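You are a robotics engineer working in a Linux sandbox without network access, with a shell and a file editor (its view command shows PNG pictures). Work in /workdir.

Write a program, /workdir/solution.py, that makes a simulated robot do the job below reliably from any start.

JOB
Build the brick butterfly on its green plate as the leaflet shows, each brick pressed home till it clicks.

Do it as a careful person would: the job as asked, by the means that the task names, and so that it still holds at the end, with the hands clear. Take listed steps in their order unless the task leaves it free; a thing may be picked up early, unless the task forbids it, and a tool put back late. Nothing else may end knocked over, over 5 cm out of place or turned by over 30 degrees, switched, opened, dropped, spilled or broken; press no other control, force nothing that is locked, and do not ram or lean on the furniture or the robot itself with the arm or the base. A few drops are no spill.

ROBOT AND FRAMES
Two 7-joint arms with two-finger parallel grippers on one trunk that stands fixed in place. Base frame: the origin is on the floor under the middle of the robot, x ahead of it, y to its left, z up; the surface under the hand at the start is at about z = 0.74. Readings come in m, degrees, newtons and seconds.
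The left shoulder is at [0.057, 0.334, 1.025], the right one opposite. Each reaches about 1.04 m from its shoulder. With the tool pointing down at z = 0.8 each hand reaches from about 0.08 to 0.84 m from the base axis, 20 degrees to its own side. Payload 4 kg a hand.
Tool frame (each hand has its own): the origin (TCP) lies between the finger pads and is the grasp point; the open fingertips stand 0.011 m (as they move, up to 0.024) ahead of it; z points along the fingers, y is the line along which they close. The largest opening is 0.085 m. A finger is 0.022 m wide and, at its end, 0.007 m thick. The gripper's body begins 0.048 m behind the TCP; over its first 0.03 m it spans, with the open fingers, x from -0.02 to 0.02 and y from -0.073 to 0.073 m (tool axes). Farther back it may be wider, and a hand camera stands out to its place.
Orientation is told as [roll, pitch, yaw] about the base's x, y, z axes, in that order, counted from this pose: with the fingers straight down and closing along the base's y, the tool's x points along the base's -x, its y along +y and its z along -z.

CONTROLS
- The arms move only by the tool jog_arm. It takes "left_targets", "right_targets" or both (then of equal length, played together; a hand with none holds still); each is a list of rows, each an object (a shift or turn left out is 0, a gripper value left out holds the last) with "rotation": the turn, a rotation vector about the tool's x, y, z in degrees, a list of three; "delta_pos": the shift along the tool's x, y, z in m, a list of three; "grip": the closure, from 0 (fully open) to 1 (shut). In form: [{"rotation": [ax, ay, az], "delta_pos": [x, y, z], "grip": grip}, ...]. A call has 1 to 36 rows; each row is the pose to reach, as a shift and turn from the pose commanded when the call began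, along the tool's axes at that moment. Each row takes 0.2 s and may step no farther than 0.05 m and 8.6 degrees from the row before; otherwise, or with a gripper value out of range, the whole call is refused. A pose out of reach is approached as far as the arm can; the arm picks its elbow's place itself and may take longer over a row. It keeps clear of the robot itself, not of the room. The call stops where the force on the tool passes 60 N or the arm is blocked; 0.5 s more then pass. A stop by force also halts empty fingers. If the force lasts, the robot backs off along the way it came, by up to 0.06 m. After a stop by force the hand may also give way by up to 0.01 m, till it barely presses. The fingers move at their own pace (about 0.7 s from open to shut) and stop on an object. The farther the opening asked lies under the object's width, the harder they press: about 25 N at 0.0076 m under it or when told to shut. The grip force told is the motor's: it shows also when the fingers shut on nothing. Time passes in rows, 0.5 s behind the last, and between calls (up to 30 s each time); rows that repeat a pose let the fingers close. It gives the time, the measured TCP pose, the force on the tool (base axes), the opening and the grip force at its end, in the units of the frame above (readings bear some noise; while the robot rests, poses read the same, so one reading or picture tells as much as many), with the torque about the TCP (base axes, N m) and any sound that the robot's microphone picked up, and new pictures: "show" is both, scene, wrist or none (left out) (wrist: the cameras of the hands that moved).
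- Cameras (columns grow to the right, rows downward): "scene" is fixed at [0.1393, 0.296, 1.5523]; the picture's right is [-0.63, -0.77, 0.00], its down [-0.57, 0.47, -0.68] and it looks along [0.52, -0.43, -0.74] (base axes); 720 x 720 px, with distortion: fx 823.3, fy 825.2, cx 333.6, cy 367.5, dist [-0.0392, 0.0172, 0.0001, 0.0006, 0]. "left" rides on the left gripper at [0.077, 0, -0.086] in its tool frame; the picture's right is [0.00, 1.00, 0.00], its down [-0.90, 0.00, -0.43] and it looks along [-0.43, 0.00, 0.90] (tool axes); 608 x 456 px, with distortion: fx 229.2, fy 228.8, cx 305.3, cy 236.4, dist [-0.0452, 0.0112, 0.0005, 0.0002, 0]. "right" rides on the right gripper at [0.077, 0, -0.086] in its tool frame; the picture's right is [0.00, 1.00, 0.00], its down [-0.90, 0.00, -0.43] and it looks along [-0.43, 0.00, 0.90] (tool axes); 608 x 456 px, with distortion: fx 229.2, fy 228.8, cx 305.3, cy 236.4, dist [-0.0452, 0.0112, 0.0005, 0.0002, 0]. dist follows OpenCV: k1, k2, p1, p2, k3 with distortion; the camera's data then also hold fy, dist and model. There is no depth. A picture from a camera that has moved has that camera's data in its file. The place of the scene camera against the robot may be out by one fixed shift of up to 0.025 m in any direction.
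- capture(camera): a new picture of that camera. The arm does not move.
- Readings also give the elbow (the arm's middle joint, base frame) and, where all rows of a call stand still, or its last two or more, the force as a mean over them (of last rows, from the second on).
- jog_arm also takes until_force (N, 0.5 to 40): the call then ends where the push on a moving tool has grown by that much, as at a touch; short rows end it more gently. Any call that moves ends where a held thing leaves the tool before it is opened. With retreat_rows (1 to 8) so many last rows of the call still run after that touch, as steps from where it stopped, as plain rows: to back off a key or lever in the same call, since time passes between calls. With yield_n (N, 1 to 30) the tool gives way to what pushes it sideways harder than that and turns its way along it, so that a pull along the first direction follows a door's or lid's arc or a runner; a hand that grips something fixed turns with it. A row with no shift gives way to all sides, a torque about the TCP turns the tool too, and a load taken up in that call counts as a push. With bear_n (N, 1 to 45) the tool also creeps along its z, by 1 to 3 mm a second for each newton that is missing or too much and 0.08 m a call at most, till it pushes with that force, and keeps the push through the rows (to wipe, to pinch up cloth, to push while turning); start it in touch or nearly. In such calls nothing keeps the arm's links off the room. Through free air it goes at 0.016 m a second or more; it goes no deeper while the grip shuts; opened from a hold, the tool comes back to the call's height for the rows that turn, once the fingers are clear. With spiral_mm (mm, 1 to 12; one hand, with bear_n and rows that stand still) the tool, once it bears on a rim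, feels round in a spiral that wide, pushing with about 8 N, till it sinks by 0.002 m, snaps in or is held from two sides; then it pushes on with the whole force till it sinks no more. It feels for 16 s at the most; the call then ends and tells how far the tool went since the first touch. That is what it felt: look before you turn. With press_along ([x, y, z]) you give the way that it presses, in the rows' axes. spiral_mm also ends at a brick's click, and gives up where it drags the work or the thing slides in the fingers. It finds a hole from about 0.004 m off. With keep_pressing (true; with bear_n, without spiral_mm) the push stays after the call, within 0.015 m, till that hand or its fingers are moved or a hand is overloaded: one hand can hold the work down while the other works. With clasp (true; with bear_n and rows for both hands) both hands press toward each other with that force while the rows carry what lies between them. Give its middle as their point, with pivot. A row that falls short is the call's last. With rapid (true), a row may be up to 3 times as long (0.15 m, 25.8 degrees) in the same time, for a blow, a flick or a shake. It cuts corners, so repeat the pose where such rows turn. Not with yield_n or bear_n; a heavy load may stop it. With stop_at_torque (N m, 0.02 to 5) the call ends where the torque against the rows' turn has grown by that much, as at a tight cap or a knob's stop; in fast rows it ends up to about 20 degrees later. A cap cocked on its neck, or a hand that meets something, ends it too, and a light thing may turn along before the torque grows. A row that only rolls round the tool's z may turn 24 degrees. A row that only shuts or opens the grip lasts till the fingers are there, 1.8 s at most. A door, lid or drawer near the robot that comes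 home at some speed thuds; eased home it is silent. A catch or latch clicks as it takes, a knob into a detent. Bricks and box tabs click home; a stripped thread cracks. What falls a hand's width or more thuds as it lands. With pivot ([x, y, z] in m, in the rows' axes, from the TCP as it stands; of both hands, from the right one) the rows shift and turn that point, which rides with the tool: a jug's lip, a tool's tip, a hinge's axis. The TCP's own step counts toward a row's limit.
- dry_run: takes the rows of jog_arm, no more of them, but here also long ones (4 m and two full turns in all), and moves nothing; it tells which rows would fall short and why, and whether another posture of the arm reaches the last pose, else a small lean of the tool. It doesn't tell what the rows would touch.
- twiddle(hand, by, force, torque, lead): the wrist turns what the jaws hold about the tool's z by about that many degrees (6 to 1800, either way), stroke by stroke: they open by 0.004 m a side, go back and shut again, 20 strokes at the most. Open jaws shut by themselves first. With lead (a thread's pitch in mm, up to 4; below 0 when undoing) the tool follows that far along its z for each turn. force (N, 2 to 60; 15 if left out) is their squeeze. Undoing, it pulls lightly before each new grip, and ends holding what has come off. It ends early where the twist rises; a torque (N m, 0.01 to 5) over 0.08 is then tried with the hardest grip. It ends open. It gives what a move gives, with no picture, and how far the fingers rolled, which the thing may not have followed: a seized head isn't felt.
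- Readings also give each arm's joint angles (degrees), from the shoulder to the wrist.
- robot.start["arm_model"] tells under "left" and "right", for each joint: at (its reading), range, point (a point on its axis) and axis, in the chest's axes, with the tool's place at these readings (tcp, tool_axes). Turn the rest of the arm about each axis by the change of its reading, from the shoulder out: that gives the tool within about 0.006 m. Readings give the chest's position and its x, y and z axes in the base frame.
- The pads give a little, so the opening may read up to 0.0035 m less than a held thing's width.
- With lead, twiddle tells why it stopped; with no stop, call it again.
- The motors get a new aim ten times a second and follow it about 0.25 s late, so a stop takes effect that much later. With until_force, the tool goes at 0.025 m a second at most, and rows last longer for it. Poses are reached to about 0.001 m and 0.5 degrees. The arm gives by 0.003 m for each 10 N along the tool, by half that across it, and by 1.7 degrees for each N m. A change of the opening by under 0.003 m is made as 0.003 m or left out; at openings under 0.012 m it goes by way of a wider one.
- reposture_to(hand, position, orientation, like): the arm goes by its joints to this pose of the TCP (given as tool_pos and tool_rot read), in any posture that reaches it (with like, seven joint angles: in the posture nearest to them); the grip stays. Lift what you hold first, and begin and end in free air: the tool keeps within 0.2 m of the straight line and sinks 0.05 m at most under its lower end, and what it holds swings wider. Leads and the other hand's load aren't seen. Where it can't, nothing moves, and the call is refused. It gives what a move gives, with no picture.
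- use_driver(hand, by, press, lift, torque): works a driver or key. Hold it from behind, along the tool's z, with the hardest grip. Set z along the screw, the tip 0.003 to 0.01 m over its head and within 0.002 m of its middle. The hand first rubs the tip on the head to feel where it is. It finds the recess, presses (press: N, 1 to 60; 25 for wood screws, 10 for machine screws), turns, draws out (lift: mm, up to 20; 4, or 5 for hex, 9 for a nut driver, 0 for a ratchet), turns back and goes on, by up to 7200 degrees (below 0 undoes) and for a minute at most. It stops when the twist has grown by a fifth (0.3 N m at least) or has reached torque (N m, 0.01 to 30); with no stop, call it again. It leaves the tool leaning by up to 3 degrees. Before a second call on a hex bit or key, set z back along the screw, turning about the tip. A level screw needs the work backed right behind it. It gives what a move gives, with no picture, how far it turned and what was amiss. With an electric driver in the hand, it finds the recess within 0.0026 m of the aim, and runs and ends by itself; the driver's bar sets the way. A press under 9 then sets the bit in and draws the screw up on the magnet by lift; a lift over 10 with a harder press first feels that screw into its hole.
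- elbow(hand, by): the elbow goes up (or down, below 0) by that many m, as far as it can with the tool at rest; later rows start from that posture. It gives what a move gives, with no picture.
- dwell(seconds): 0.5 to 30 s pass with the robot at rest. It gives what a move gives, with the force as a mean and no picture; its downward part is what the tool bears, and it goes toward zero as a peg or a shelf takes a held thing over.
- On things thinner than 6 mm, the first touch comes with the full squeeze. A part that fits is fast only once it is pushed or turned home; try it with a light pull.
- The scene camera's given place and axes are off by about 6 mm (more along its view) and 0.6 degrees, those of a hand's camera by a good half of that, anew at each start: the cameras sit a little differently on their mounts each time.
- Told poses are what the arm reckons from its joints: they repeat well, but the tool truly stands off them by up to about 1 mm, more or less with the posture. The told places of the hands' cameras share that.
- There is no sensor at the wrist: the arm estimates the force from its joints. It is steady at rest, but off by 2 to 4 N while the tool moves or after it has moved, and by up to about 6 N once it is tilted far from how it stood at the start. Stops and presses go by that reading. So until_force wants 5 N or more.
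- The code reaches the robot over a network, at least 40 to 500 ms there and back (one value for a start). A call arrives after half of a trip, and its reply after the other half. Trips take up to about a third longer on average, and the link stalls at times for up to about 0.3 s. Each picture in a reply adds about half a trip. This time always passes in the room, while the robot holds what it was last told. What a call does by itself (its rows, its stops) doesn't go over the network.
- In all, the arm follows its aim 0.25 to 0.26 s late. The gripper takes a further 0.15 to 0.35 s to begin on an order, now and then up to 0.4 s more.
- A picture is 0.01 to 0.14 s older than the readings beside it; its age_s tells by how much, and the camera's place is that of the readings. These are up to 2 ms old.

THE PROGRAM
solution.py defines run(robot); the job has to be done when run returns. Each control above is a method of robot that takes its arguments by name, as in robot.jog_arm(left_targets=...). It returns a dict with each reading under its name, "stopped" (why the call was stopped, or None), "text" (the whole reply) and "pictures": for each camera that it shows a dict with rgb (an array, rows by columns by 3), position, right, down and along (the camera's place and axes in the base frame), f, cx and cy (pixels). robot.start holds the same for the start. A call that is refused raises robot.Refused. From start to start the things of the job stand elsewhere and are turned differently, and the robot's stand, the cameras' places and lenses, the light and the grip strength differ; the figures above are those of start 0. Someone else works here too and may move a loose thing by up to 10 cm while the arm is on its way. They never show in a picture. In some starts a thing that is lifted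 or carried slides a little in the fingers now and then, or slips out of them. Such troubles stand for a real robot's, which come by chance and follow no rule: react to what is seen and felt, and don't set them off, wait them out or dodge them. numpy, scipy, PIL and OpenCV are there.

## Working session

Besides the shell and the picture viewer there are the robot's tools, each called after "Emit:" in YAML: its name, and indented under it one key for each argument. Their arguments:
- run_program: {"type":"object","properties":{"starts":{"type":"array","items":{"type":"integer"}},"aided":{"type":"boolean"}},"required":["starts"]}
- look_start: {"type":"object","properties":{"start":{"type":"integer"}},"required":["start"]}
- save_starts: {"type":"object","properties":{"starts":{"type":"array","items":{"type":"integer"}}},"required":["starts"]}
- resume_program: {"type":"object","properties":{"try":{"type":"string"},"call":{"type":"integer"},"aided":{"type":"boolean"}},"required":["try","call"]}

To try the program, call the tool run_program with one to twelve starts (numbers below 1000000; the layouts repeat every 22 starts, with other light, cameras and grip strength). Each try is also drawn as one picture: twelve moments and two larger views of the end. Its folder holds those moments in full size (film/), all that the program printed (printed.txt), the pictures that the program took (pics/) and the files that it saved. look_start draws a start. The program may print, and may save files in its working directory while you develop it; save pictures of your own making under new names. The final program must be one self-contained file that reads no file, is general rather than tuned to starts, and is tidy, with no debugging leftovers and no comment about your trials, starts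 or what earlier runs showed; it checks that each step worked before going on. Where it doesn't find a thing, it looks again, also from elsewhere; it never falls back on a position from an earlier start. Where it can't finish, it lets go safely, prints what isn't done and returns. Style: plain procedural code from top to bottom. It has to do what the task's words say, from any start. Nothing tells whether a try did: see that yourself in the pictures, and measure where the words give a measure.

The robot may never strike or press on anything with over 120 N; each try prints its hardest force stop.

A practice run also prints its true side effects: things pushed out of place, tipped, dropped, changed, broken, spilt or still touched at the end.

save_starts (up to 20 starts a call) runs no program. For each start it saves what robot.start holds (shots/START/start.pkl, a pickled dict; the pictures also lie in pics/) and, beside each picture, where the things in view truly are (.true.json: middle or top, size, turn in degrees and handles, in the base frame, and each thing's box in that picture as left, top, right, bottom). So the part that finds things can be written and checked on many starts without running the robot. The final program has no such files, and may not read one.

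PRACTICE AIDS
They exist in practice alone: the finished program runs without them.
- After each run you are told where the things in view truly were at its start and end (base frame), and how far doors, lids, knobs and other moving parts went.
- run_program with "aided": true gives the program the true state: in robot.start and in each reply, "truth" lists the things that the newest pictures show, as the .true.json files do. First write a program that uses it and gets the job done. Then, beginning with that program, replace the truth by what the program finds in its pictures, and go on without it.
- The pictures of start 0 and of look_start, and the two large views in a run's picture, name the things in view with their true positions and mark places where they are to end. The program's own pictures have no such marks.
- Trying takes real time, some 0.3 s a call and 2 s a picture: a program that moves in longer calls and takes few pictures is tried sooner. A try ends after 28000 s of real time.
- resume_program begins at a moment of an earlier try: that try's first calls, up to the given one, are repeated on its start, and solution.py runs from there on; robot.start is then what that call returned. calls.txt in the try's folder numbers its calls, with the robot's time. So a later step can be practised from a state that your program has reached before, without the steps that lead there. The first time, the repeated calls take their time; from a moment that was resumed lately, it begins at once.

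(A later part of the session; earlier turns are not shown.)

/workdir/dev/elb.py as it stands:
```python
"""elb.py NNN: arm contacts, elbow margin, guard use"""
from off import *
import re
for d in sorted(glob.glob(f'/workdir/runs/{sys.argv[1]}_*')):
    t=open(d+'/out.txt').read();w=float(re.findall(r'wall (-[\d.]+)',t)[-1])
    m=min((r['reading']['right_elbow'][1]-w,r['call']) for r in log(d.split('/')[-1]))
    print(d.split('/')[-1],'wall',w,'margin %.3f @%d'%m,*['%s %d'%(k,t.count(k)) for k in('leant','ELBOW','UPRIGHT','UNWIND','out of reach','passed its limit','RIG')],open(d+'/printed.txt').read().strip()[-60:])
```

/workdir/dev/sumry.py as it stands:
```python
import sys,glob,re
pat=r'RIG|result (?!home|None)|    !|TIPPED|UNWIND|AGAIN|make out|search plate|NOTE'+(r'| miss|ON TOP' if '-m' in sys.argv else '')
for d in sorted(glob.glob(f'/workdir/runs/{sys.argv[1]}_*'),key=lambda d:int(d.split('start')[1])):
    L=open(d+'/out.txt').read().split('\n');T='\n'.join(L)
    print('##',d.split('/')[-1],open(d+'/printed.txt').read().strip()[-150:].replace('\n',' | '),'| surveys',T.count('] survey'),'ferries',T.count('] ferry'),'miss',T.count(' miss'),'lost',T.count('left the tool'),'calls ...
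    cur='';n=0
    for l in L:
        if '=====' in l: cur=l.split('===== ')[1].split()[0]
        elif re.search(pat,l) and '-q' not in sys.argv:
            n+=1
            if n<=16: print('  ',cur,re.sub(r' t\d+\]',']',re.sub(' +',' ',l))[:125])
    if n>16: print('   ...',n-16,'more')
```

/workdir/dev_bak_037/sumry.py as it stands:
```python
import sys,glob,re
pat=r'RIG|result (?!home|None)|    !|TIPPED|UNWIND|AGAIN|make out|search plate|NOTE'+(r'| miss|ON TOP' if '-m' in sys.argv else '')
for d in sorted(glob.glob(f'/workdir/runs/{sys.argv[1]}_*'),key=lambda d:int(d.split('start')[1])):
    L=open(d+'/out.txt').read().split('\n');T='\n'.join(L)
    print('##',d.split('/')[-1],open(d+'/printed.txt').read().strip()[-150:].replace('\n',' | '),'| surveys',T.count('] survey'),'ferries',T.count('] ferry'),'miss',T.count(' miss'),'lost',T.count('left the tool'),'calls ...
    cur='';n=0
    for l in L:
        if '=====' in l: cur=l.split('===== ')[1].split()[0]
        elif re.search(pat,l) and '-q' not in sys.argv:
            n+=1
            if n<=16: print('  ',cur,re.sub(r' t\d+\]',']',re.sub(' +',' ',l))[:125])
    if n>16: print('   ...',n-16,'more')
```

Emit:
run_program:
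  starts: [123,124,125,126,127,128,130,132,133,134,135,136]

```text
start 123: the program ran to its end; ended at 1431 s after 741 calls; force stops 0; side effects: none; picture: runs/042_start123/film.png
truly, at the start (base frame, m): green base plate middle [0.716, -0.207, 0.745], turned 93.0 degrees; black two-by-three brick middle [0.686, 0.115, 0.752], turned 141.0 degrees; black two-by-three brick middle [0.539, -0.294, 0.752], turned 10.0 degrees; purple two-by-three brick middle [0.765, -0.076, 0.752], turned -113.0 degrees; purple two-by-three brick middle [0.787, 0.091, 0.752], turned 141.0 degrees; orange two-by-two brick middle [0.545, -0.412, 0.752], turned 12.0 degrees; orange two-by-two brick middle [0.568, -0.169, 0.752], turned -180.0 degrees; purple two-by-three brick middle [0.772, -0.367, 0.752], turned -60.0 degrees; purple two-by-three brick middle [0.58, 0.032, 0.752], turned 74.0 degrees; orange two-by-two sloped brick middle [0.552, -0.668, 0.752], turned 151.0 degrees; orange two-by-two sloped brick middle [0.695, -0.01, 0.752], turned 57.0 degrees; pink two-by-two brick middle [0.614, -0.423, 0.752], turned -26.0 degrees; pink two-by-two brick middle [0.725, 0.231, 0.752], turned -169.0 degrees; black two-by-two sloped brick middle [0.629, -0.578, 0.752], turned 95.0 degrees; yellow two-by-two brick middle [0.635, -0.348, 0.752], turned 161.0 degrees; black two-by-two brick middle [0.57, 0.195, 0.752], turned -45.0 degrees
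truly, at the end (base frame, m): green base plate middle [0.677, -0.209, 0.745], turned 95.0 degrees; black two-by-three brick middle [0.653, -0.211, 0.758], turned -175.0 degrees; black two-by-three brick middle [0.701, -0.207, 0.758], turned 5.0 degrees; purple two-by-three brick middle [0.72, -0.15, 0.758], turned -85.0 degrees; purple two-by-three brick middle [0.73, -0.261, 0.758], turned 95.0 degrees; orange two-by-two brick middle [0.643, -0.18, 0.758], turned 95.0 degrees; orange two-by-two brick middle [0.648, -0.244, 0.758], turned -85.0 degrees; purple two-by-three brick middle [0.697, -0.248, 0.758], turned 95.0 degrees; purple two-by-three brick middle [0.69, -0.168, 0.758], turned 95.0 degrees; orange two-by-two sloped brick middle [0.643, -0.18, 0.777], turned 95.0 degrees; orange two-by-two sloped brick middle [0.648, -0.244, 0.777], turned -85.0 degrees; pink two-by-two brick middle [0.705, -0.159, 0.777], turned 5.0 degrees; pink two-by-two brick middle [0.713, -0.255, 0.777], turned 95.0 degrees; black two-by-two sloped brick middle [0.645, -0.212, 0.777], turned -175.0 degrees; yellow two-by-two brick middle [0.677, -0.21, 0.777], turned -175.0 degrees; black two-by-two brick middle [0.709, -0.207, 0.777], turned -85.0 degrees
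The butterfly is built.

start 124: the program ran to its end; ended at 1471 s after 676 calls; force stops 0; side effects: none; picture: runs/042_start124/film.png
truly, at the start (base frame, m): green base plate middle [0.651, -0.212, 0.745], turned 33.0 degrees; black two-by-three brick middle [0.642, 0.257, 0.752], turned -164.0 degrees; black two-by-three brick middle [0.605, -0.443, 0.752], turned 63.0 degrees; purple two-by-three brick middle [0.639, 0.131, 0.752], turned 153.0 degrees; purple two-by-three brick middle [0.568, 0.159, 0.752], turned 107.0 degrees; orange two-by-two brick middle [0.801, -0.513, 0.752], turned -63.0 degrees; orange two-by-two brick middle [0.676, -0.369, 0.752], turned -33.0 degrees; purple two-by-three brick middle [0.652, -0.667, 0.752], turned -95.0 degrees; purple two-by-three brick middle [0.585, -0.053, 0.752], turned -76.0 degrees; orange two-by-two sloped brick middle [0.873, -0.453, 0.752], turned 160.0 degrees; orange two-by-two sloped brick middle [0.838, 0.176, 0.752], turned 66.0 degrees; pink two-by-two brick middle [0.747, -0.359, 0.752], turned 71.0 degrees; pink two-by-two brick middle [0.516, 0.069, 0.752], turned -176.0 degrees; black two-by-two sloped brick middle [0.667, -0.597, 0.752], turned 7.0 degrees; yellow two-by-two brick middle [0.801, -0.057, 0.752], turned 149.0 degrees; black two-by-two brick middle [0.721, 0.197, 0.752], turned 5.0 degrees
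truly, at the end (base frame, m): green base plate middle [0.659, -0.208, 0.745], turned 33.0 degrees; black two-by-three brick middle [0.639, -0.221, 0.758], turned -147.0 degrees; purple two-by-three brick middle [0.73, -0.229, 0.758], turned 123.0 degrees; purple two-by-three brick middle [0.668, -0.135, 0.758], turned 123.0 degrees; orange two-by-two brick middle [0.65, -0.253, 0.758], turned -146.0 degrees; orange two-by-two brick middle [0.615, -0.199, 0.758], turned -57.0 degrees; purple two-by-three brick middle [0.695, -0.233, 0.758], turned 123.0 degrees; purple two-by-three brick middle [0.651, -0.166, 0.758], turned 123.0 degrees; orange two-by-two sloped brick middle [0.615, -0.199, 0.777], turned 123.0 degrees; orange two-by-two sloped brick middle [0.65, -0.253, 0.778], turned -56.0 degrees; pink two-by-two brick middle [0.712, -0.231, 0.777], turned 123.0 degrees; pink two-by-two brick middle [0.66, -0.151, 0.777], turned -147.0 degrees; black two-by-two sloped brick middle [0.686, -0.191, 0.797], turned -147.0 degrees; yellow two-by-two brick middle [0.659, -0.208, 0.777], turned 123.0 degrees; black two-by-two brick middle [0.686, -0.191, 0.777], turned -57.0 degrees; white round brick middle [0.723, -0.233, 0.797], turned -157.0 degrees
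The butterfly is built.

start 125: the program ran to its end; ended at 1237 s after 608 calls; force stops 0; side effects: none; picture: runs/042_start125/film.png
truly, at the start (base frame, m): green base plate middle [0.73, -0.143, 0.745], turned 120.0 degrees; black two-by-three brick middle [0.566, 0.245, 0.752], turned -2.0 degrees; black two-by-three brick middle [0.551, -0.263, 0.752], turned 67.0 degrees; purple two-by-three brick middle [0.653, 0.265, 0.752], turned -62.0 degrees; purple two-by-three brick middle [0.61, 0.11, 0.752], turned 98.0 degrees; orange two-by-two brick middle [0.564, -0.523, 0.752], turned 125.0 degrees; orange two-by-two brick middle [0.761, -0.516, 0.752], turned -134.0 degrees; purple two-by-three brick middle [0.592, -0.364, 0.752], turned -157.0 degrees; purple two-by-three brick middle [0.784, 0.142, 0.752], turned 7.0 degrees; orange two-by-two sloped brick middle [0.668, -0.533, 0.752], turned 19.0 degrees; orange two-by-two sloped brick middle [0.552, 0.166, 0.752], turned 165.0 degrees; pink two-by-two brick middle [0.584, -0.099, 0.752], turned 22.0 degrees; pink two-by-two brick middle [0.546, -0.158, 0.752], turned -147.0 degrees; black two-by-two sloped brick middle [0.674, -0.361, 0.752], turned 54.0 degrees; yellow two-by-two brick middle [0.8, -0.421, 0.752], turned 173.0 degrees; black two-by-two brick middle [0.67, 0.16, 0.752], turned 7.0 degrees
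truly, at the end (base frame, m): green base plate middle [0.674, -0.221, 0.745], turned 120.0 degrees; black two-by-three brick middle [0.653, -0.233, 0.758], turned 30.0 degrees; black two-by-three brick middle [0.694, -0.209, 0.758], turned 30.0 degrees; purple two-by-three brick middle [0.687, -0.149, 0.758], turned -60.0 degrees; purple two-by-three brick middle [0.707, -0.248, 0.758], turned -60.0 degrees; orange two-by-two brick middle [0.63, -0.21, 0.758], turned 30.0 degrees; purple two-by-three brick middle [0.667, -0.179, 0.758], turned 120.0 degrees; purple two-by-three brick middle [0.743, -0.246, 0.758], turned -60.0 degrees; orange two-by-two sloped brick middle [0.63, -0.21, 0.777], turned 120.0 degrees; orange two-by-two sloped brick middle [0.662, -0.265, 0.777], turned -60.0 degrees; pink two-by-two brick middle [0.725, -0.247, 0.777], turned 30.0 degrees; pink two-by-two brick middle [0.677, -0.164, 0.777], turned -150.0 degrees; black two-by-two sloped brick middle [0.646, -0.237, 0.777], turned -150.0 degrees; yellow two-by-two brick middle [0.674, -0.221, 0.777], turned -150.0 degrees; black two-by-two brick middle [0.701, -0.205, 0.777], turned 30.0 degrees; white round brick middle [0.736, -0.25, 0.796], turned -73.0 degrees
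The butterfly is built.

start 126: the program ran to its end; ended at 1149 s after 605 calls; force stops 0; side effects: none; picture: runs/042_start126/film.png
truly, at the start (base frame, m): green base plate middle [0.703, -0.26, 0.745], turned 91.0 degrees; black two-by-three brick middle [0.71, -0.01, 0.752], turned -47.0 degrees; black two-by-three brick middle [0.615, -0.553, 0.752], turned 68.0 degrees; purple two-by-three brick middle [0.549, -0.232, 0.752], turned 161.0 degrees; purple two-by-three brick middle [0.625, 0.11, 0.752], turned -28.0 degrees; orange two-by-two brick middle [0.659, -0.426, 0.752], turned -94.0 degrees; orange two-by-two brick middle [0.602, -0.445, 0.752], turned -123.0 degrees; purple two-by-three brick middle [0.564, -0.304, 0.752], turned 21.0 degrees; purple two-by-three brick middle [0.579, 0.024, 0.752], turned -19.0 degrees; orange two-by-two sloped brick middle [0.658, -0.733, 0.752], turned -134.0 degrees; orange two-by-two sloped brick middle [0.792, 0.014, 0.752], turned -145.0 degrees; pink two-by-two brick middle [0.536, -0.429, 0.752], turned -126.0 degrees; pink two-by-two brick middle [0.648, -0.073, 0.752], turned 177.0 degrees; black two-by-two sloped brick middle [0.743, -0.381, 0.752], turned -175.0 degrees; yellow two-by-two brick middle [0.725, -0.134, 0.752], turned 64.0 degrees; black two-by-two brick middle [0.593, -0.108, 0.752], turned -29.0 degrees
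truly, at the end (base frame, m): green base plate middle [0.685, -0.26, 0.745], turned 91.0 degrees; black two-by-three brick middle [0.661, -0.261, 0.758], turned 1.0 degrees; black two-by-three brick middle [0.709, -0.26, 0.758], turned 1.0 degrees; purple two-by-three brick middle [0.7, -0.22, 0.758], turned -89.0 degrees; purple two-by-three brick middle [0.735, -0.315, 0.758], turned -89.0 degrees; orange two-by-two brick middle [0.654, -0.293, 0.758], turned 1.0 degrees; orange two-by-two brick middle [0.653, -0.229, 0.758], turned 1.0 degrees; purple two-by-three brick middle [0.702, -0.3, 0.758], turned 91.0 degrees; purple two-by-three brick middle [0.732, -0.203, 0.758], turned -89.0 degrees; orange two-by-two sloped brick middle [0.653, -0.229, 0.777], turned 91.0 degrees; orange two-by-two sloped brick middle [0.654, -0.293, 0.777], turned -89.0 degrees; pink two-by-two brick middle [0.716, -0.211, 0.777], turned -89.0 degrees; pink two-by-two brick middle [0.718, -0.308, 0.777], turned -179.0 degrees; black two-by-two sloped brick middle [0.717, -0.259, 0.797], turned -179.0 degrees; yellow two-by-two brick middle [0.685, -0.26, 0.777], turned 1.0 degrees; black two-by-two brick middle [0.717, -0.259, 0.777], turned -89.0 degrees
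The butterfly is built.

start 127: the program ran to its end; ended at 1317 s after 597 calls; force stops 0; side effects: none; picture: runs/042_start127/film.png
truly, at the start (base frame, m): green base plate middle [0.712, -0.201, 0.745], turned 167.0 degrees; black two-by-three brick middle [0.813, 0.065, 0.752], turned 132.0 degrees; black two-by-three brick middle [0.574, -0.336, 0.752], turned 157.0 degrees; purple two-by-three brick middle [0.645, -0.027, 0.752], turned -126.0 degrees; purple two-by-three brick middle [0.741, 0.119, 0.752], turned -43.0 degrees; orange two-by-two brick middle [0.554, -0.677, 0.752], turned 61.0 degrees; orange two-by-two brick middle [0.786, -0.546, 0.752], turned 49.0 degrees; purple two-by-three brick middle [0.571, -0.424, 0.752], turned 148.0 degrees; purple two-by-three brick middle [0.655, 0.078, 0.752], turned -117.0 degrees; orange two-by-two sloped brick middle [0.653, -0.514, 0.752], turned 14.0 degrees; orange two-by-two sloped brick middle [0.569, 0.033, 0.752], turned -88.0 degrees; pink two-by-two brick middle [0.852, -0.517, 0.752], turned 76.0 degrees; pink two-by-two brick middle [0.604, 0.282, 0.752], turned 142.0 degrees; black two-by-two sloped brick middle [0.666, -0.42, 0.752], turned -129.0 degrees; yellow two-by-two brick middle [0.569, -0.555, 0.752], turned 107.0 degrees; black two-by-two brick middle [0.76, -0.061, 0.752], turned 32.0 degrees
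truly, at the end (base frame, m): green base plate middle [0.675, -0.221, 0.745], turned 167.0 degrees; black two-by-three brick middle [0.652, -0.216, 0.758], turned 167.0 degrees; orange two-by-two brick middle [0.651, -0.183, 0.758], turned 167.0 degrees; orange two-by-two brick middle [0.637, -0.245, 0.758], turned 167.0 degrees; purple two-by-three brick middle [0.7, -0.186, 0.758], turned -103.0 degrees; purple two-by-three brick middle [0.734, -0.177, 0.758], turned -103.0 degrees; orange two-by-two sloped brick middle [0.651, -0.183, 0.777], turned 77.0 degrees; orange two-by-two sloped brick middle [0.637, -0.245, 0.777], turned -103.0 degrees; pink two-by-two brick middle [0.717, -0.182, 0.777], turned 77.0 degrees; pink two-by-two brick middle [0.695, -0.275, 0.777], turned 77.0 degrees; black two-by-two sloped brick middle [0.644, -0.214, 0.777], turned 167.0 degrees; yellow two-by-two brick middle [0.675, -0.221, 0.777], turned 77.0 degrees; black two-by-two brick middle [0.706, -0.228, 0.777], turned -13.0 degrees; white round brick middle [0.701, -0.285, 0.797], turned 172.0 degrees; white round brick middle [0.727, -0.176, 0.797], turned 124.0 degrees; black two-by-two sloped brick middle [0.706, -0.228, 0.797], turned 167.0 degrees
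The butterfly is built.

start 128: the program ran to its end; ended at 1294 s after 585 calls; force stops 0; side effects: none; picture: runs/042_start128/film.png
truly, at the start (base frame, m): green base plate middle [0.717, -0.186, 0.745], turned 91.0 degrees; black two-by-three brick middle [0.635, 0.136, 0.752], turned 138.0 degrees; black two-by-three brick middle [0.607, -0.341, 0.752], turned 153.0 degrees; purple two-by-three brick middle [0.727, 0.161, 0.752], turned -55.0 degrees; purple two-by-three brick middle [0.604, 0.217, 0.752], turned -97.0 degrees; orange two-by-two brick middle [0.602, -0.282, 0.752], turned -172.0 degrees; orange two-by-two brick middle [0.627, -0.615, 0.752], turned 77.0 degrees; purple two-by-three brick middle [0.629, -0.535, 0.752], turned 35.0 degrees; purple two-by-three brick middle [0.569, -0.112, 0.752], turned 164.0 degrees; orange two-by-two sloped brick middle [0.583, -0.181, 0.752], turned -134.0 degrees; orange two-by-two sloped brick middle [0.614, -0.054, 0.752], turned 109.0 degrees; pink two-by-two brick middle [0.782, -0.355, 0.752], turned 61.0 degrees; pink two-by-two brick middle [0.538, 0.216, 0.752], turned -57.0 degrees; black two-by-two sloped brick middle [0.56, -0.545, 0.752], turned -85.0 degrees; yellow two-by-two brick middle [0.641, -0.43, 0.752], turned -104.0 degrees; black two-by-two brick middle [0.735, 0.016, 0.752], turned -53.0 degrees
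truly, at the end (base frame, m): green base plate middle [0.667, -0.188, 0.745], turned 90.0 degrees; black two-by-three brick middle [0.643, -0.188, 0.758], turned -180.0 degrees; purple two-by-three brick middle [0.715, -0.132, 0.758], turned -90.0 degrees; orange two-by-two brick middle [0.635, -0.156, 0.758], turned 0.0 degrees; orange two-by-two brick middle [0.635, -0.22, 0.758], turned -180.0 degrees; purple two-by-three brick middle [0.683, -0.228, 0.758], turned 90.0 degrees; purple two-by-three brick middle [0.683, -0.148, 0.758], turned -90.0 degrees; orange two-by-two sloped brick middle [0.635, -0.156, 0.777], turned 90.0 degrees; orange two-by-two sloped brick middle [0.635, -0.22, 0.777], turned -90.0 degrees; pink two-by-two brick middle [0.699, -0.14, 0.777], turned 90.0 degrees; pink two-by-two brick middle [0.699, -0.236, 0.777], turned -90.0 degrees; black two-by-two sloped brick middle [0.699, -0.188, 0.797], turned 180.0 degrees; yellow two-by-two brick middle [0.667, -0.188, 0.777], turned -90.0 degrees; black two-by-two brick middle [0.699, -0.188, 0.777], turned -90.0 degrees; white round brick middle [0.707, -0.244, 0.797], turned 99.0 degrees; white round brick middle [0.707, -0.132, 0.797], turned -46.0 degrees
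The butterfly is built.

start 130: the program ran to its end; ended at 1395 s after 681 calls; force stops 0; side effects: none; picture: runs/042_start130/film.png
truly, at the start (base frame, m): green base plate middle [0.782, -0.27, 0.745], turned -176.0 degrees; black two-by-three brick middle [0.807, -0.082, 0.752], turned -168.0 degrees; black two-by-three brick middle [0.758, -0.482, 0.752], turned -14.0 degrees; purple two-by-three brick middle [0.688, 0.108, 0.752], turned -14.0 degrees; purple two-by-three brick middle [0.742, 0.239, 0.752], turned -8.0 degrees; orange two-by-two brick middle [0.676, -0.77, 0.752], turned 58.0 degrees; orange two-by-two brick middle [0.633, -0.277, 0.752], turned 99.0 degrees; purple two-by-three brick middle [0.764, -0.572, 0.752], turned -54.0 degrees; purple two-by-three brick middle [0.635, -0.175, 0.752], turned -173.0 degrees; orange two-by-two sloped brick middle [0.559, -0.273, 0.752], turned 42.0 degrees; orange two-by-two sloped brick middle [0.7, -0.022, 0.752], turned -87.0 degrees; pink two-by-two brick middle [0.656, -0.535, 0.752], turned 62.0 degrees; pink two-by-two brick middle [0.591, -0.07, 0.752], turned -18.0 degrees; black two-by-two sloped brick middle [0.653, -0.436, 0.752], turned -115.0 degrees; yellow two-by-two brick middle [0.644, -0.685, 0.752], turned -141.0 degrees; black two-by-two brick middle [0.701, -0.079, 0.752], turned 21.0 degrees
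truly, at the end (base frame, m): green base plate middle [0.693, -0.288, 0.745], turned -175.0 degrees; black two-by-three brick middle [0.669, -0.29, 0.758], turned -175.0 degrees; purple two-by-three brick middle [0.737, -0.229, 0.758], turned -85.0 degrees; orange two-by-two brick middle [0.664, -0.323, 0.758], turned 5.0 degrees; orange two-by-two brick middle [0.659, -0.259, 0.758], turned -175.0 degrees; purple two-by-three brick middle [0.713, -0.327, 0.758], turned -85.0 degrees; purple two-by-three brick middle [0.706, -0.247, 0.758], turned -85.0 degrees; orange two-by-two sloped brick middle [0.659, -0.259, 0.777], turned 95.0 degrees; orange two-by-two sloped brick middle [0.664, -0.323, 0.777], turned -86.0 degrees; pink two-by-two brick middle [0.729, -0.334, 0.777], turned 95.0 degrees; pink two-by-two brick middle [0.721, -0.238, 0.777], turned 5.0 degrees; black two-by-two sloped brick middle [0.725, -0.286, 0.797], turned -175.0 degrees; yellow two-by-two brick middle [0.693, -0.288, 0.777], turned -85.0 degrees; black two-by-two brick middle [0.725, -0.286, 0.777], turned 5.0 degrees; white round brick middle [0.729, -0.229, 0.797], turned -64.0 degrees; white round brick middle [0.738, -0.341, 0.797], turned 174.0 degrees
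The butterfly is built.

start 132: the program ran to its end; ended at 1225 s after 627 calls; force stops 0; side effects: none; picture: runs/042_start132/film.png
truly, at the start (base frame, m): green base plate middle [0.784, -0.202, 0.745], turned -165.0 degrees; black two-by-three brick middle [0.591, -0.059, 0.752], turned 28.0 degrees; black two-by-three brick middle [0.687, -0.644, 0.752], turned 127.0 degrees; purple two-by-three brick middle [0.667, 0.04, 0.752], turned -27.0 degrees; purple two-by-three brick middle [0.802, 0.19, 0.752], turned -77.0 degrees; orange two-by-two brick middle [0.636, -0.415, 0.752], turned 95.0 degrees; orange two-by-two brick middle [0.703, -0.404, 0.752], turned -82.0 degrees; purple two-by-three brick middle [0.655, -0.493, 0.752], turned -5.0 degrees; purple two-by-three brick middle [0.53, 0.137, 0.752], turned 74.0 degrees; orange two-by-two sloped brick middle [0.551, -0.475, 0.752], turned 41.0 degrees; orange two-by-two sloped brick middle [0.781, -0.044, 0.752], turned -37.0 degrees; pink two-by-two brick middle [0.749, -0.345, 0.752], turned 111.0 degrees; pink two-by-two brick middle [0.744, 0.108, 0.752], turned 88.0 degrees; black two-by-two sloped brick middle [0.568, -0.558, 0.752], turned -23.0 degrees; yellow two-by-two brick middle [0.569, -0.339, 0.752], turned 174.0 degrees; black two-by-two brick middle [0.543, -0.256, 0.752], turned -104.0 degrees
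truly, at the end (base frame, m): green base plate middle [0.683, -0.218, 0.745], turned -165.0 degrees; black two-by-three brick middle [0.706, -0.212, 0.758], turned 15.0 degrees; black two-by-three brick middle [0.66, -0.225, 0.758], turned 15.0 degrees; purple two-by-three brick middle [0.715, -0.152, 0.758], turned -75.0 degrees; purple two-by-three brick middle [0.744, -0.26, 0.758], turned -75.0 degrees; orange two-by-two brick middle [0.644, -0.196, 0.758], turned 15.0 degrees; orange two-by-two brick middle [0.66, -0.258, 0.758], turned -165.0 degrees; purple two-by-three brick middle [0.688, -0.176, 0.758], turned -75.0 degrees; purple two-by-three brick middle [0.708, -0.253, 0.758], turned -75.0 degrees; orange two-by-two sloped brick middle [0.644, -0.196, 0.777], turned 105.0 degrees; orange two-by-two sloped brick middle [0.66, -0.258, 0.777], turned -75.0 degrees; pink two-by-two brick middle [0.701, -0.164, 0.777], turned 105.0 degrees; pink two-by-two brick middle [0.726, -0.257, 0.777], turned 105.0 degrees; black two-by-two sloped brick middle [0.652, -0.227, 0.777], turned -165.0 degrees; yellow two-by-two brick middle [0.683, -0.218, 0.777], turned -165.0 degrees; black two-by-two brick middle [0.714, -0.21, 0.777], turned -75.0 degrees
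The butterfly is built.

start 133: the program ran to its end; ended at 1338 s after 640 calls; force stops 0; side effects: none; picture: runs/042_start133/film.png
truly, at the start (base frame, m): green base plate middle [0.711, -0.193, 0.745], turned 87.0 degrees; black two-by-three brick middle [0.718, 0.258, 0.752], turned 165.0 degrees; black two-by-three brick middle [0.524, -0.116, 0.752], turned -127.0 degrees; purple two-by-three brick middle [0.735, -0.002, 0.752], turned -121.0 degrees; purple two-by-three brick middle [0.652, 0.239, 0.752], turned -85.0 degrees; orange two-by-two brick middle [0.534, -0.288, 0.752], turned -23.0 degrees; orange two-by-two brick middle [0.567, -0.533, 0.752], turned -22.0 degrees; purple two-by-three brick middle [0.652, -0.514, 0.752], turned -163.0 degrees; purple two-by-three brick middle [0.815, 0.051, 0.752], turned -71.0 degrees; orange two-by-two sloped brick middle [0.789, -0.321, 0.752], turned -178.0 degrees; orange two-by-two sloped brick middle [0.718, -0.071, 0.752], turned 145.0 degrees; pink two-by-two brick middle [0.705, -0.374, 0.752], turned -30.0 degrees; pink two-by-two brick middle [0.828, 0.125, 0.752], turned 58.0 degrees; black two-by-two sloped brick middle [0.688, -0.584, 0.752], turned -89.0 degrees; yellow two-by-two brick middle [0.625, -0.442, 0.752], turned 87.0 degrees; black two-by-two brick middle [0.54, -0.18, 0.752], turned -173.0 degrees
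truly, at the end (base frame, m): green base plate middle [0.672, -0.213, 0.745], turned 87.0 degrees; black two-by-three brick middle [0.648, -0.212, 0.758], turned 177.0 degrees; purple two-by-three brick middle [0.686, -0.254, 0.758], turned -93.0 degrees; purple two-by-three brick middle [0.723, -0.16, 0.758], turned -93.0 degrees; orange two-by-two brick middle [0.642, -0.18, 0.758], turned 87.0 degrees; orange two-by-two brick middle [0.639, -0.244, 0.758], turned 87.0 degrees; purple two-by-three brick middle [0.69, -0.174, 0.758], turned -93.0 degrees; orange two-by-two sloped brick middle [0.639, -0.244, 0.777], turned -93.0 degrees; orange two-by-two sloped brick middle [0.642, -0.18, 0.777], turned 87.0 degrees; pink two-by-two brick middle [0.706, -0.167, 0.777], turned -3.0 degrees; pink two-by-two brick middle [0.702, -0.263, 0.777], turned 87.0 degrees; black two-by-two sloped brick middle [0.704, -0.215, 0.797], turned 177.0 degrees; yellow two-by-two brick middle [0.672, -0.213, 0.777], turned 87.0 degrees; black two-by-two brick middle [0.704, -0.215, 0.777], turned 177.0 degrees; white round brick middle [0.715, -0.159, 0.797], turned -10.0 degrees; black two-by-two sloped brick middle [0.64, -0.212, 0.777], turned 177.0 degrees
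The butterfly is built.

start 134: the program ran to its end; ended at 1145 s after 624 calls; force stops 0; side effects: none; picture: runs/042_start134/film.png
truly, at the start (base frame, m): green base plate middle [0.702, -0.217, 0.745], turned 88.0 degrees; black two-by-three brick middle [0.684, 0.296, 0.752], turned -11.0 degrees; black two-by-three brick middle [0.593, -0.342, 0.752], turned -172.0 degrees; purple two-by-three brick middle [0.632, -0.08, 0.752], turned 115.0 degrees; purple two-by-three brick middle [0.826, 0.133, 0.752], turned 176.0 degrees; orange two-by-two brick middle [0.535, -0.297, 0.752], turned -179.0 degrees; orange two-by-two brick middle [0.699, -0.467, 0.752], turned -56.0 degrees; purple two-by-three brick middle [0.792, -0.465, 0.752], turned -93.0 degrees; purple two-by-three brick middle [0.622, 0.008, 0.752], turned -129.0 degrees; orange two-by-two sloped brick middle [0.57, -0.239, 0.752], turned 129.0 degrees; orange two-by-two sloped brick middle [0.519, 0.288, 0.752], turned 105.0 degrees; pink two-by-two brick middle [0.549, -0.415, 0.752], turned -111.0 degrees; pink two-by-two brick middle [0.55, -0.138, 0.752], turned 113.0 degrees; black two-by-two sloped brick middle [0.609, -0.503, 0.752], turned 175.0 degrees; yellow two-by-two brick middle [0.845, -0.333, 0.752], turned 65.0 degrees; black two-by-two brick middle [0.836, -0.135, 0.752], turned 57.0 degrees
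truly, at the end (base frame, m): green base plate middle [0.676, -0.216, 0.745], turned 87.0 degrees; black two-by-three brick middle [0.652, -0.215, 0.758], turned -3.0 degrees; purple two-by-three brick middle [0.694, -0.177, 0.758], turned -93.0 degrees; orange two-by-two brick middle [0.645, -0.182, 0.758], turned -93.0 degrees; orange two-by-two brick middle [0.642, -0.246, 0.758], turned 87.0 degrees; purple two-by-three brick middle [0.727, -0.163, 0.758], turned -93.0 degrees; purple two-by-three brick middle [0.689, -0.257, 0.758], turned -93.0 degrees; orange two-by-two sloped brick middle [0.645, -0.182, 0.777], turned 87.0 degrees; orange two-by-two sloped brick middle [0.642, -0.246, 0.777], turned -93.0 degrees; pink two-by-two brick middle [0.71, -0.17, 0.777], turned -93.0 degrees; pink two-by-two brick middle [0.705, -0.266, 0.777], turned 87.0 degrees; black two-by-two sloped brick middle [0.644, -0.214, 0.777], turned 177.0 degrees; yellow two-by-two brick middle [0.676, -0.216, 0.777], turned 87.0 degrees; black two-by-two brick middle [0.707, -0.218, 0.777], turned -3.0 degrees; red round brick middle [0.715, -0.226, 0.816], turned 40.0 degrees
The butterfly is built.

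start 135: the program ran to its end; ended at 1220 s after 610 calls; force stops 0; side effects: none; picture: runs/042_start135/film.png
truly, at the start (base frame, m): green base plate middle [0.703, -0.27, 0.745], turned -86.0 degrees; black two-by-three brick middle [0.751, 0.077, 0.752], turned -114.0 degrees; black two-by-three brick middle [0.565, -0.22, 0.752], turned 148.0 degrees; purple two-by-three brick middle [0.682, 0.006, 0.752], turned 156.0 degrees; purple two-by-three brick middle [0.658, 0.073, 0.752], turned -103.0 degrees; orange two-by-two brick middle [0.743, -0.613, 0.752], turned 53.0 degrees; orange two-by-two brick middle [0.649, -0.61, 0.752], turned 105.0 degrees; purple two-by-three brick middle [0.568, -0.496, 0.752], turned -155.0 degrees; purple two-by-three brick middle [0.542, -0.03, 0.752], turned -126.0 degrees; orange two-by-two sloped brick middle [0.61, -0.432, 0.752], turned 89.0 degrees; orange two-by-two sloped brick middle [0.712, 0.221, 0.752], turned -134.0 degrees; pink two-by-two brick middle [0.586, -0.594, 0.752], turned -50.0 degrees; pink two-by-two brick middle [0.661, -0.05, 0.752], turned 92.0 degrees; black two-by-two sloped brick middle [0.558, -0.338, 0.752], turned -17.0 degrees; yellow two-by-two brick middle [0.678, -0.545, 0.752], turned 51.0 degrees; black two-by-two brick middle [0.632, 0.175, 0.752], turned -162.0 degrees
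truly, at the end (base frame, m): green base plate middle [0.708, -0.272, 0.745], turned -85.0 degrees; black two-by-three brick middle [0.685, -0.274, 0.758], turned -175.0 degrees; purple two-by-three brick middle [0.751, -0.212, 0.758], turned 95.0 degrees; orange two-by-two brick middle [0.679, -0.307, 0.758], turned 5.0 degrees; orange two-by-two brick middle [0.674, -0.243, 0.758], turned -175.0 degrees; purple two-by-three brick middle [0.721, -0.231, 0.758], turned -85.0 degrees; purple two-by-three brick middle [0.728, -0.311, 0.758], turned 95.0 degrees; orange two-by-two sloped brick middle [0.674, -0.243, 0.777], turned 95.0 degrees; orange two-by-two sloped brick middle [0.679, -0.307, 0.777], turned -85.0 degrees; pink two-by-two brick middle [0.736, -0.221, 0.777], turned 5.0 degrees; pink two-by-two brick middle [0.745, -0.317, 0.777], turned 95.0 degrees; black two-by-two sloped brick middle [0.677, -0.275, 0.777], turned -175.0 degrees; yellow two-by-two brick middle [0.708, -0.272, 0.777], turned 95.0 degrees; black two-by-two brick middle [0.74, -0.269, 0.777], turned -175.0 degrees; white round brick middle [0.753, -0.324, 0.797], turned -180.0 degrees; white round brick middle [0.743, -0.213, 0.797], turned 4.0 degrees
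The butterfly is built.

start 136: the program ran to its end; ended at 1376 s after 584 calls; force stops 0; side effects: none; picture: runs/042_start136/film.png
truly, at the start (base frame, m): green base plate middle [0.747, -0.302, 0.745], turned -35.0 degrees; black two-by-three brick middle [0.614, 0.045, 0.752], turned -18.0 degrees; black two-by-three brick middle [0.596, -0.257, 0.752], turned -3.0 degrees; purple two-by-three brick middle [0.58, 0.127, 0.752], turned 63.0 degrees; purple two-by-three brick middle [0.801, 0.119, 0.752], turned -117.0 degrees; orange two-by-two brick middle [0.716, -0.506, 0.752], turned 157.0 degrees; orange two-by-two brick middle [0.558, -0.31, 0.752], turned -9.0 degrees; purple two-by-three brick middle [0.571, -0.467, 0.752], turned -54.0 degrees; purple two-by-three brick middle [0.801, -0.118, 0.752], turned -128.0 degrees; orange two-by-two sloped brick middle [0.561, -0.382, 0.752], turned -121.0 degrees; orange two-by-two sloped brick middle [0.547, -0.186, 0.752], turned -87.0 degrees; pink two-by-two brick middle [0.562, -0.639, 0.752], turned 5.0 degrees; pink two-by-two brick middle [0.585, 0.202, 0.752], turned 109.0 degrees; black two-by-two sloped brick middle [0.637, -0.503, 0.752], turned 12.0 degrees; yellow two-by-two brick middle [0.79, -0.478, 0.752], turned -81.0 degrees; black two-by-two brick middle [0.727, -0.096, 0.752], turned 41.0 degrees
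truly, at the end (base frame, m): green base plate middle [0.672, -0.354, 0.745], turned -35.0 degrees; black two-by-three brick middle [0.652, -0.34, 0.758], turned -35.0 degrees; purple two-by-three brick middle [0.662, -0.396, 0.758], turned 55.0 degrees; purple two-by-three brick middle [0.678, -0.427, 0.758], turned -125.0 degrees; orange two-by-two brick middle [0.627, -0.362, 0.758], turned -125.0 degrees; orange two-by-two brick middle [0.664, -0.309, 0.758], turned 55.0 degrees; purple two-by-three brick middle [0.708, -0.33, 0.758], turned 55.0 degrees; purple two-by-three brick middle [0.743, -0.336, 0.758], turned -125.0 degrees; orange two-by-two sloped brick middle [0.627, -0.361, 0.777], turned -125.0 degrees; orange two-by-two sloped brick middle [0.664, -0.309, 0.777], turned 55.0 degrees; pink two-by-two brick middle [0.725, -0.333, 0.777], turned -35.0 degrees; pink two-by-two brick middle [0.67, -0.411, 0.777], turned 55.0 degrees; black two-by-two sloped brick middle [0.646, -0.335, 0.777], turned 145.0 degrees; yellow two-by-two brick middle [0.672, -0.354, 0.777], turned -125.0 degrees; black two-by-two brick middle [0.698, -0.372, 0.777], turned -35.0 degrees; white round brick middle [0.737, -0.331, 0.797], turned 149.0 degrees
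The butterfly is built.
```

```bash
cd /workdir/dev; python elb.py 042 | cut -c1-125; cat ends.py; python ends.py 042
```

```text
042_start123 wall -0.801 margin 0.260 @647 leant 0 ELBOW 0 UPRIGHT 0 UNWIND 0 out of reach 0 passed its limit 0 RIG 0 The but
042_start124 wall -0.805 margin 0.211 @176 leant 0 ELBOW 0 UPRIGHT 0 UNWIND 0 out of reach 0 passed its limit 0 RIG 0 The but
042_start125 wall -0.789 margin 0.286 @304 leant 0 ELBOW 0 UPRIGHT 0 UNWIND 0 out of reach 0 passed its limit 0 RIG 0 The but
042_start126 wall -0.845 margin 0.260 @80 leant 0 ELBOW 0 UPRIGHT 0 UNWIND 0 out of reach 0 passed its limit 0 RIG 0 The butt
042_start127 wall -0.857 margin 0.261 @413 leant 0 ELBOW 0 UPRIGHT 0 UNWIND 0 out of reach 0 passed its limit 0 RIG 0 The but
042_start128 wall -0.801 margin 0.284 @513 leant 0 ELBOW 0 UPRIGHT 0 UNWIND 0 out of reach 0 passed its limit 0 RIG 0 The but
042_start130 wall -0.853 margin 0.220 @215 leant 0 ELBOW 0 UPRIGHT 0 UNWIND 0 out of reach 0 passed its limit 0 RIG 0 The but
042_start132 wall -0.799 margin 0.152 @402 leant 0 ELBOW 0 UPRIGHT 0 UNWIND 0 out of reach 0 passed its limit 0 RIG 0 The but
042_start133 wall -0.807 margin 0.224 @530 leant 0 ELBOW 0 UPRIGHT 0 UNWIND 0 out of reach 0 passed its limit 0 RIG 0 The but
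042_start134 wall -0.801 margin 0.216 @419 leant 0 ELBOW 0 UPRIGHT 0 UNWIND 0 out of reach 0 passed its limit 0 RIG 0 The but
042_start135 wall -0.799 margin 0.249 @154 leant 0 ELBOW 0 UPRIGHT 0 UNWIND 0 out of reach 0 passed its limit 0 RIG 0 The but
042_start136 wall -0.847 margin 0.275 @492 leant 0 ELBOW 0 UPRIGHT 0 UNWIND 0 out of reach 0 passed its limit 0 RIG 0 The but
"""ends.py NNN: the last hand-camera picture of each try, cropped to the middle"""
import sys,glob,cv2,numpy as np
ims=[]
for d in sorted(glob.glob(f'/workdir/runs/{sys.argv[1]}_*'),key=lambda d:int(d.split('start')[1])):
    im=cv2.imread(max(glob.glob(d+'/pics/*.png'),key=lambda f:int(f.split('/')[-1].split('_')[0])));b,g,r=np.moveaxis(im.astype(int),-1,0)
    v,u=np.nonzero((g>r+25)&(g>b+12)&(np.arange(456)[:,None]>110));u,v=int(np.median(u)),int(np.median(v))-65;h=130
    u=np.clip(u,h,608-h);v=np.clip(v,h,456-h)
    im=cv2.resize(im[v-h:v+h,u-h:u+h],(400,400),interpolation=cv2.INTER_CUBIC)
    cv2.putText(im,d.split('start')[1],(5,25),0,.8,(255,255,255),2);ims.append(im)
ims+=[ims[0]*0]*(-len(ims)%4)
cv2.imwrite('/workdir/v/a.png',np.vstack([np.hstack(ims[i:i+4]) for i in range(0,len(ims),4)]))
```

View /workdir/v/a.png

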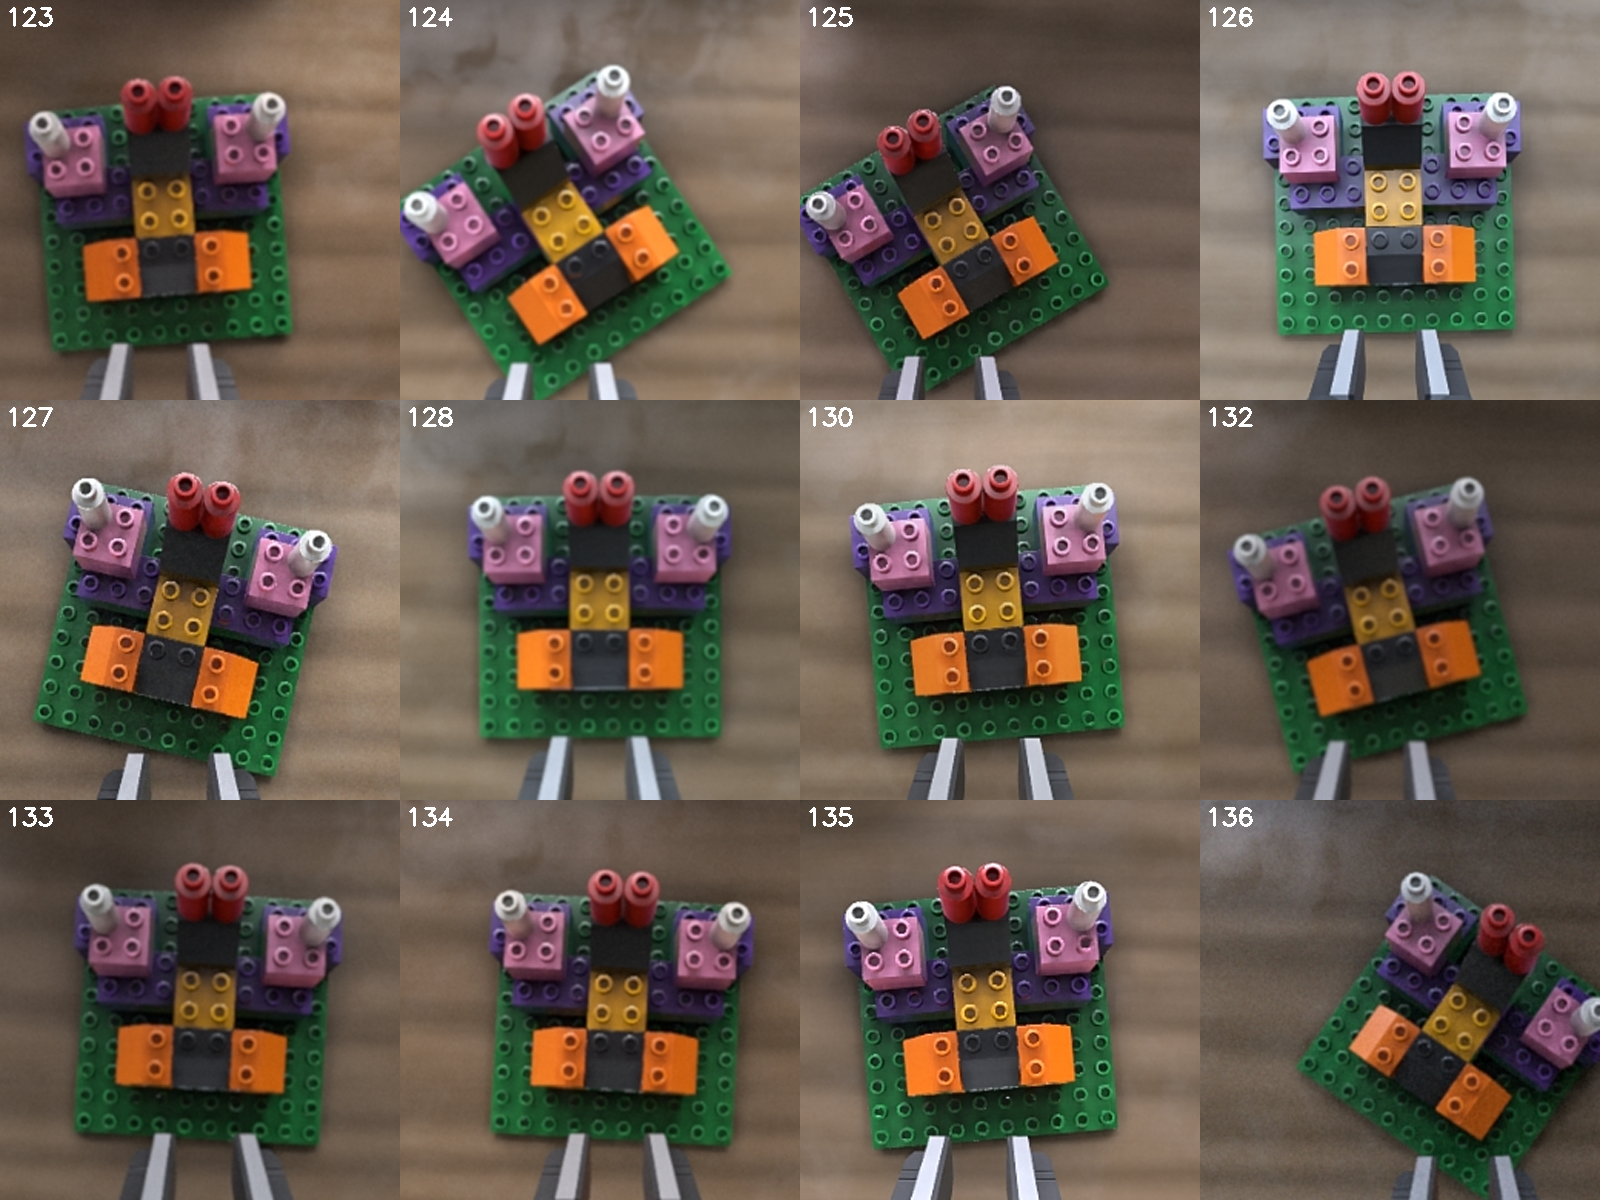

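```bash
cd /workdir && python dev/sumry.py 042 -q | cut -c1-100; python dev/build.py final; cp solution.py final_043.py; grep -n -i "dbg\|say(\|mark(\|note(\|keep(\|open(\|pickle\|truth\|trial\|\brig\b\|TODO\|global " solution.py; awk 'length>120' solution.py | wc -l; python - <<'E'
import ast,builtins,re,collections
src=open('/workdir/solution.py').read();t=ast.parse(src)
names=collections.Counter(n.id for n in ast.walk(t) if isinstance(n,ast.Name) and isinstance(n.ctx,ast.Load))
top=set()
for n in t.body:
    if isinstance(n,(ast.FunctionDef,ast.ClassDef)): top.add(n.name)
    elif isinstance(n,ast.Assign): top|={m.id for x in n.targets for m in ast.walk(x) if isinstance(m,ast.Name)}
    elif isinstance(n,(ast.Import,ast.ImportFrom)): top|={(a.asname or a.name) for a in n.names}
print('unused top',[k for k in top if not names[k]])
for f in t.body:
    if isinstance(f,ast.FunctionDef):
        st={n.id for n in ast.walk(f) if isinstance(n,ast.Name) and isinstance(n.ctx,ast.Store)}|{a.arg for n in ast.walk(f) if isinstance(n,ast.arguments) for a in n.args+[x for x in(n.vararg,n.kwarg) if x]+n.kwonlyargs}|{n.name for n in ast.walk(f) if isinstance(n,(ast.FunctionDef,ast.ExceptHandler)) and n is not f and n.name}
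        ld={n.id for n in ast.walk(f) if isinstance(n,ast.Name) and isinstance(n.ctx,ast.Load)}
        if st-ld-{'_'}: print(f.name,'unused',st-ld-{'_'})
        if ld-st-top-set(dir(builtins)): print(f.name,'UNDEFINED',ld-st-top-set(dir(builtins)))
E
sed -n 1,22p solution.py
```

```text
## 042_start123 The butterfly is built. | surveys 3 ferries 11 miss 5 lost 1 calls [740 t1425
## 042_start124 The butterfly is built. | surveys 2 ferries 11 miss 2 lost 0 calls [675 t1466
## 042_start125 The butterfly is built. | surveys 1 ferries 12 miss 2 lost 0 calls [607 t1231
## 042_start126 The butterfly is built. | surveys 1 ferries 9 miss 3 lost 0 calls [604 t1144
## 042_start127 The butterfly is built. | surveys 1 ferries 9 miss 2 lost 0 calls [596 t1311
## 042_start128 The butterfly is built. | surveys 1 ferries 11 miss 0 lost 0 calls [584 t1288
## 042_start130 The butterfly is built. | surveys 2 ferries 10 miss 4 lost 1 calls [680 t1390
## 042_start132 The butterfly is built. | surveys 1 ferries 8 miss 4 lost 0 calls [626 t1220
## 042_start133 The butterfly is built. | surveys 1 ferries 10 miss 4 lost 0 calls [639 t1332
## 042_start134 The butterfly is built. | surveys 1 ferries 9 miss 6 lost 0 calls [623 t1140
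## 042_start135 The butterfly is built. | surveys 1 ferries 11 miss 3 lost 0 calls [609 t1215
## 042_start136 The butterfly is built. | surveys 1 ferries 8 miss 2 lost 0 calls [583 t1371
1788 lines
0
unused top ['run']
"""Builds the brick butterfly of the leaflet on its green plate.

The hand cameras find the plate and the loose bricks. The hand that is nearer to the plate builds; the other one
brings over bricks that lie out of its reach. A brick counts as built in once it has clicked. Poses are 4 x 4
matrices, and all that is known about the scene is handed along in the namespace `s`.
"""
from functools import lru_cache
from types import SimpleNamespace

import cv2
import numpy as np
from numpy.linalg import inv, norm
from scipy import ndimage
from scipy.optimize import least_squares
from scipy.spatial import ConvexHull, cKDTree
from scipy.spatial.transform import Rotation
from scipy.stats import theilslopes

# Bricks, in metres. A brick's frame lies in the middle of its underside; a slope falls toward its +x.
PITCH, GAP = 0.016, 0.00025
BODY, PLATE, LIP = 0.0192, 0.0064, 0.0064
STUD_HEIGHT, STUD_RADIUS, HOLE_RADIUS, TUBE_RADIUS = 0.004, 0.0046, 0.0029, 0.0066
```

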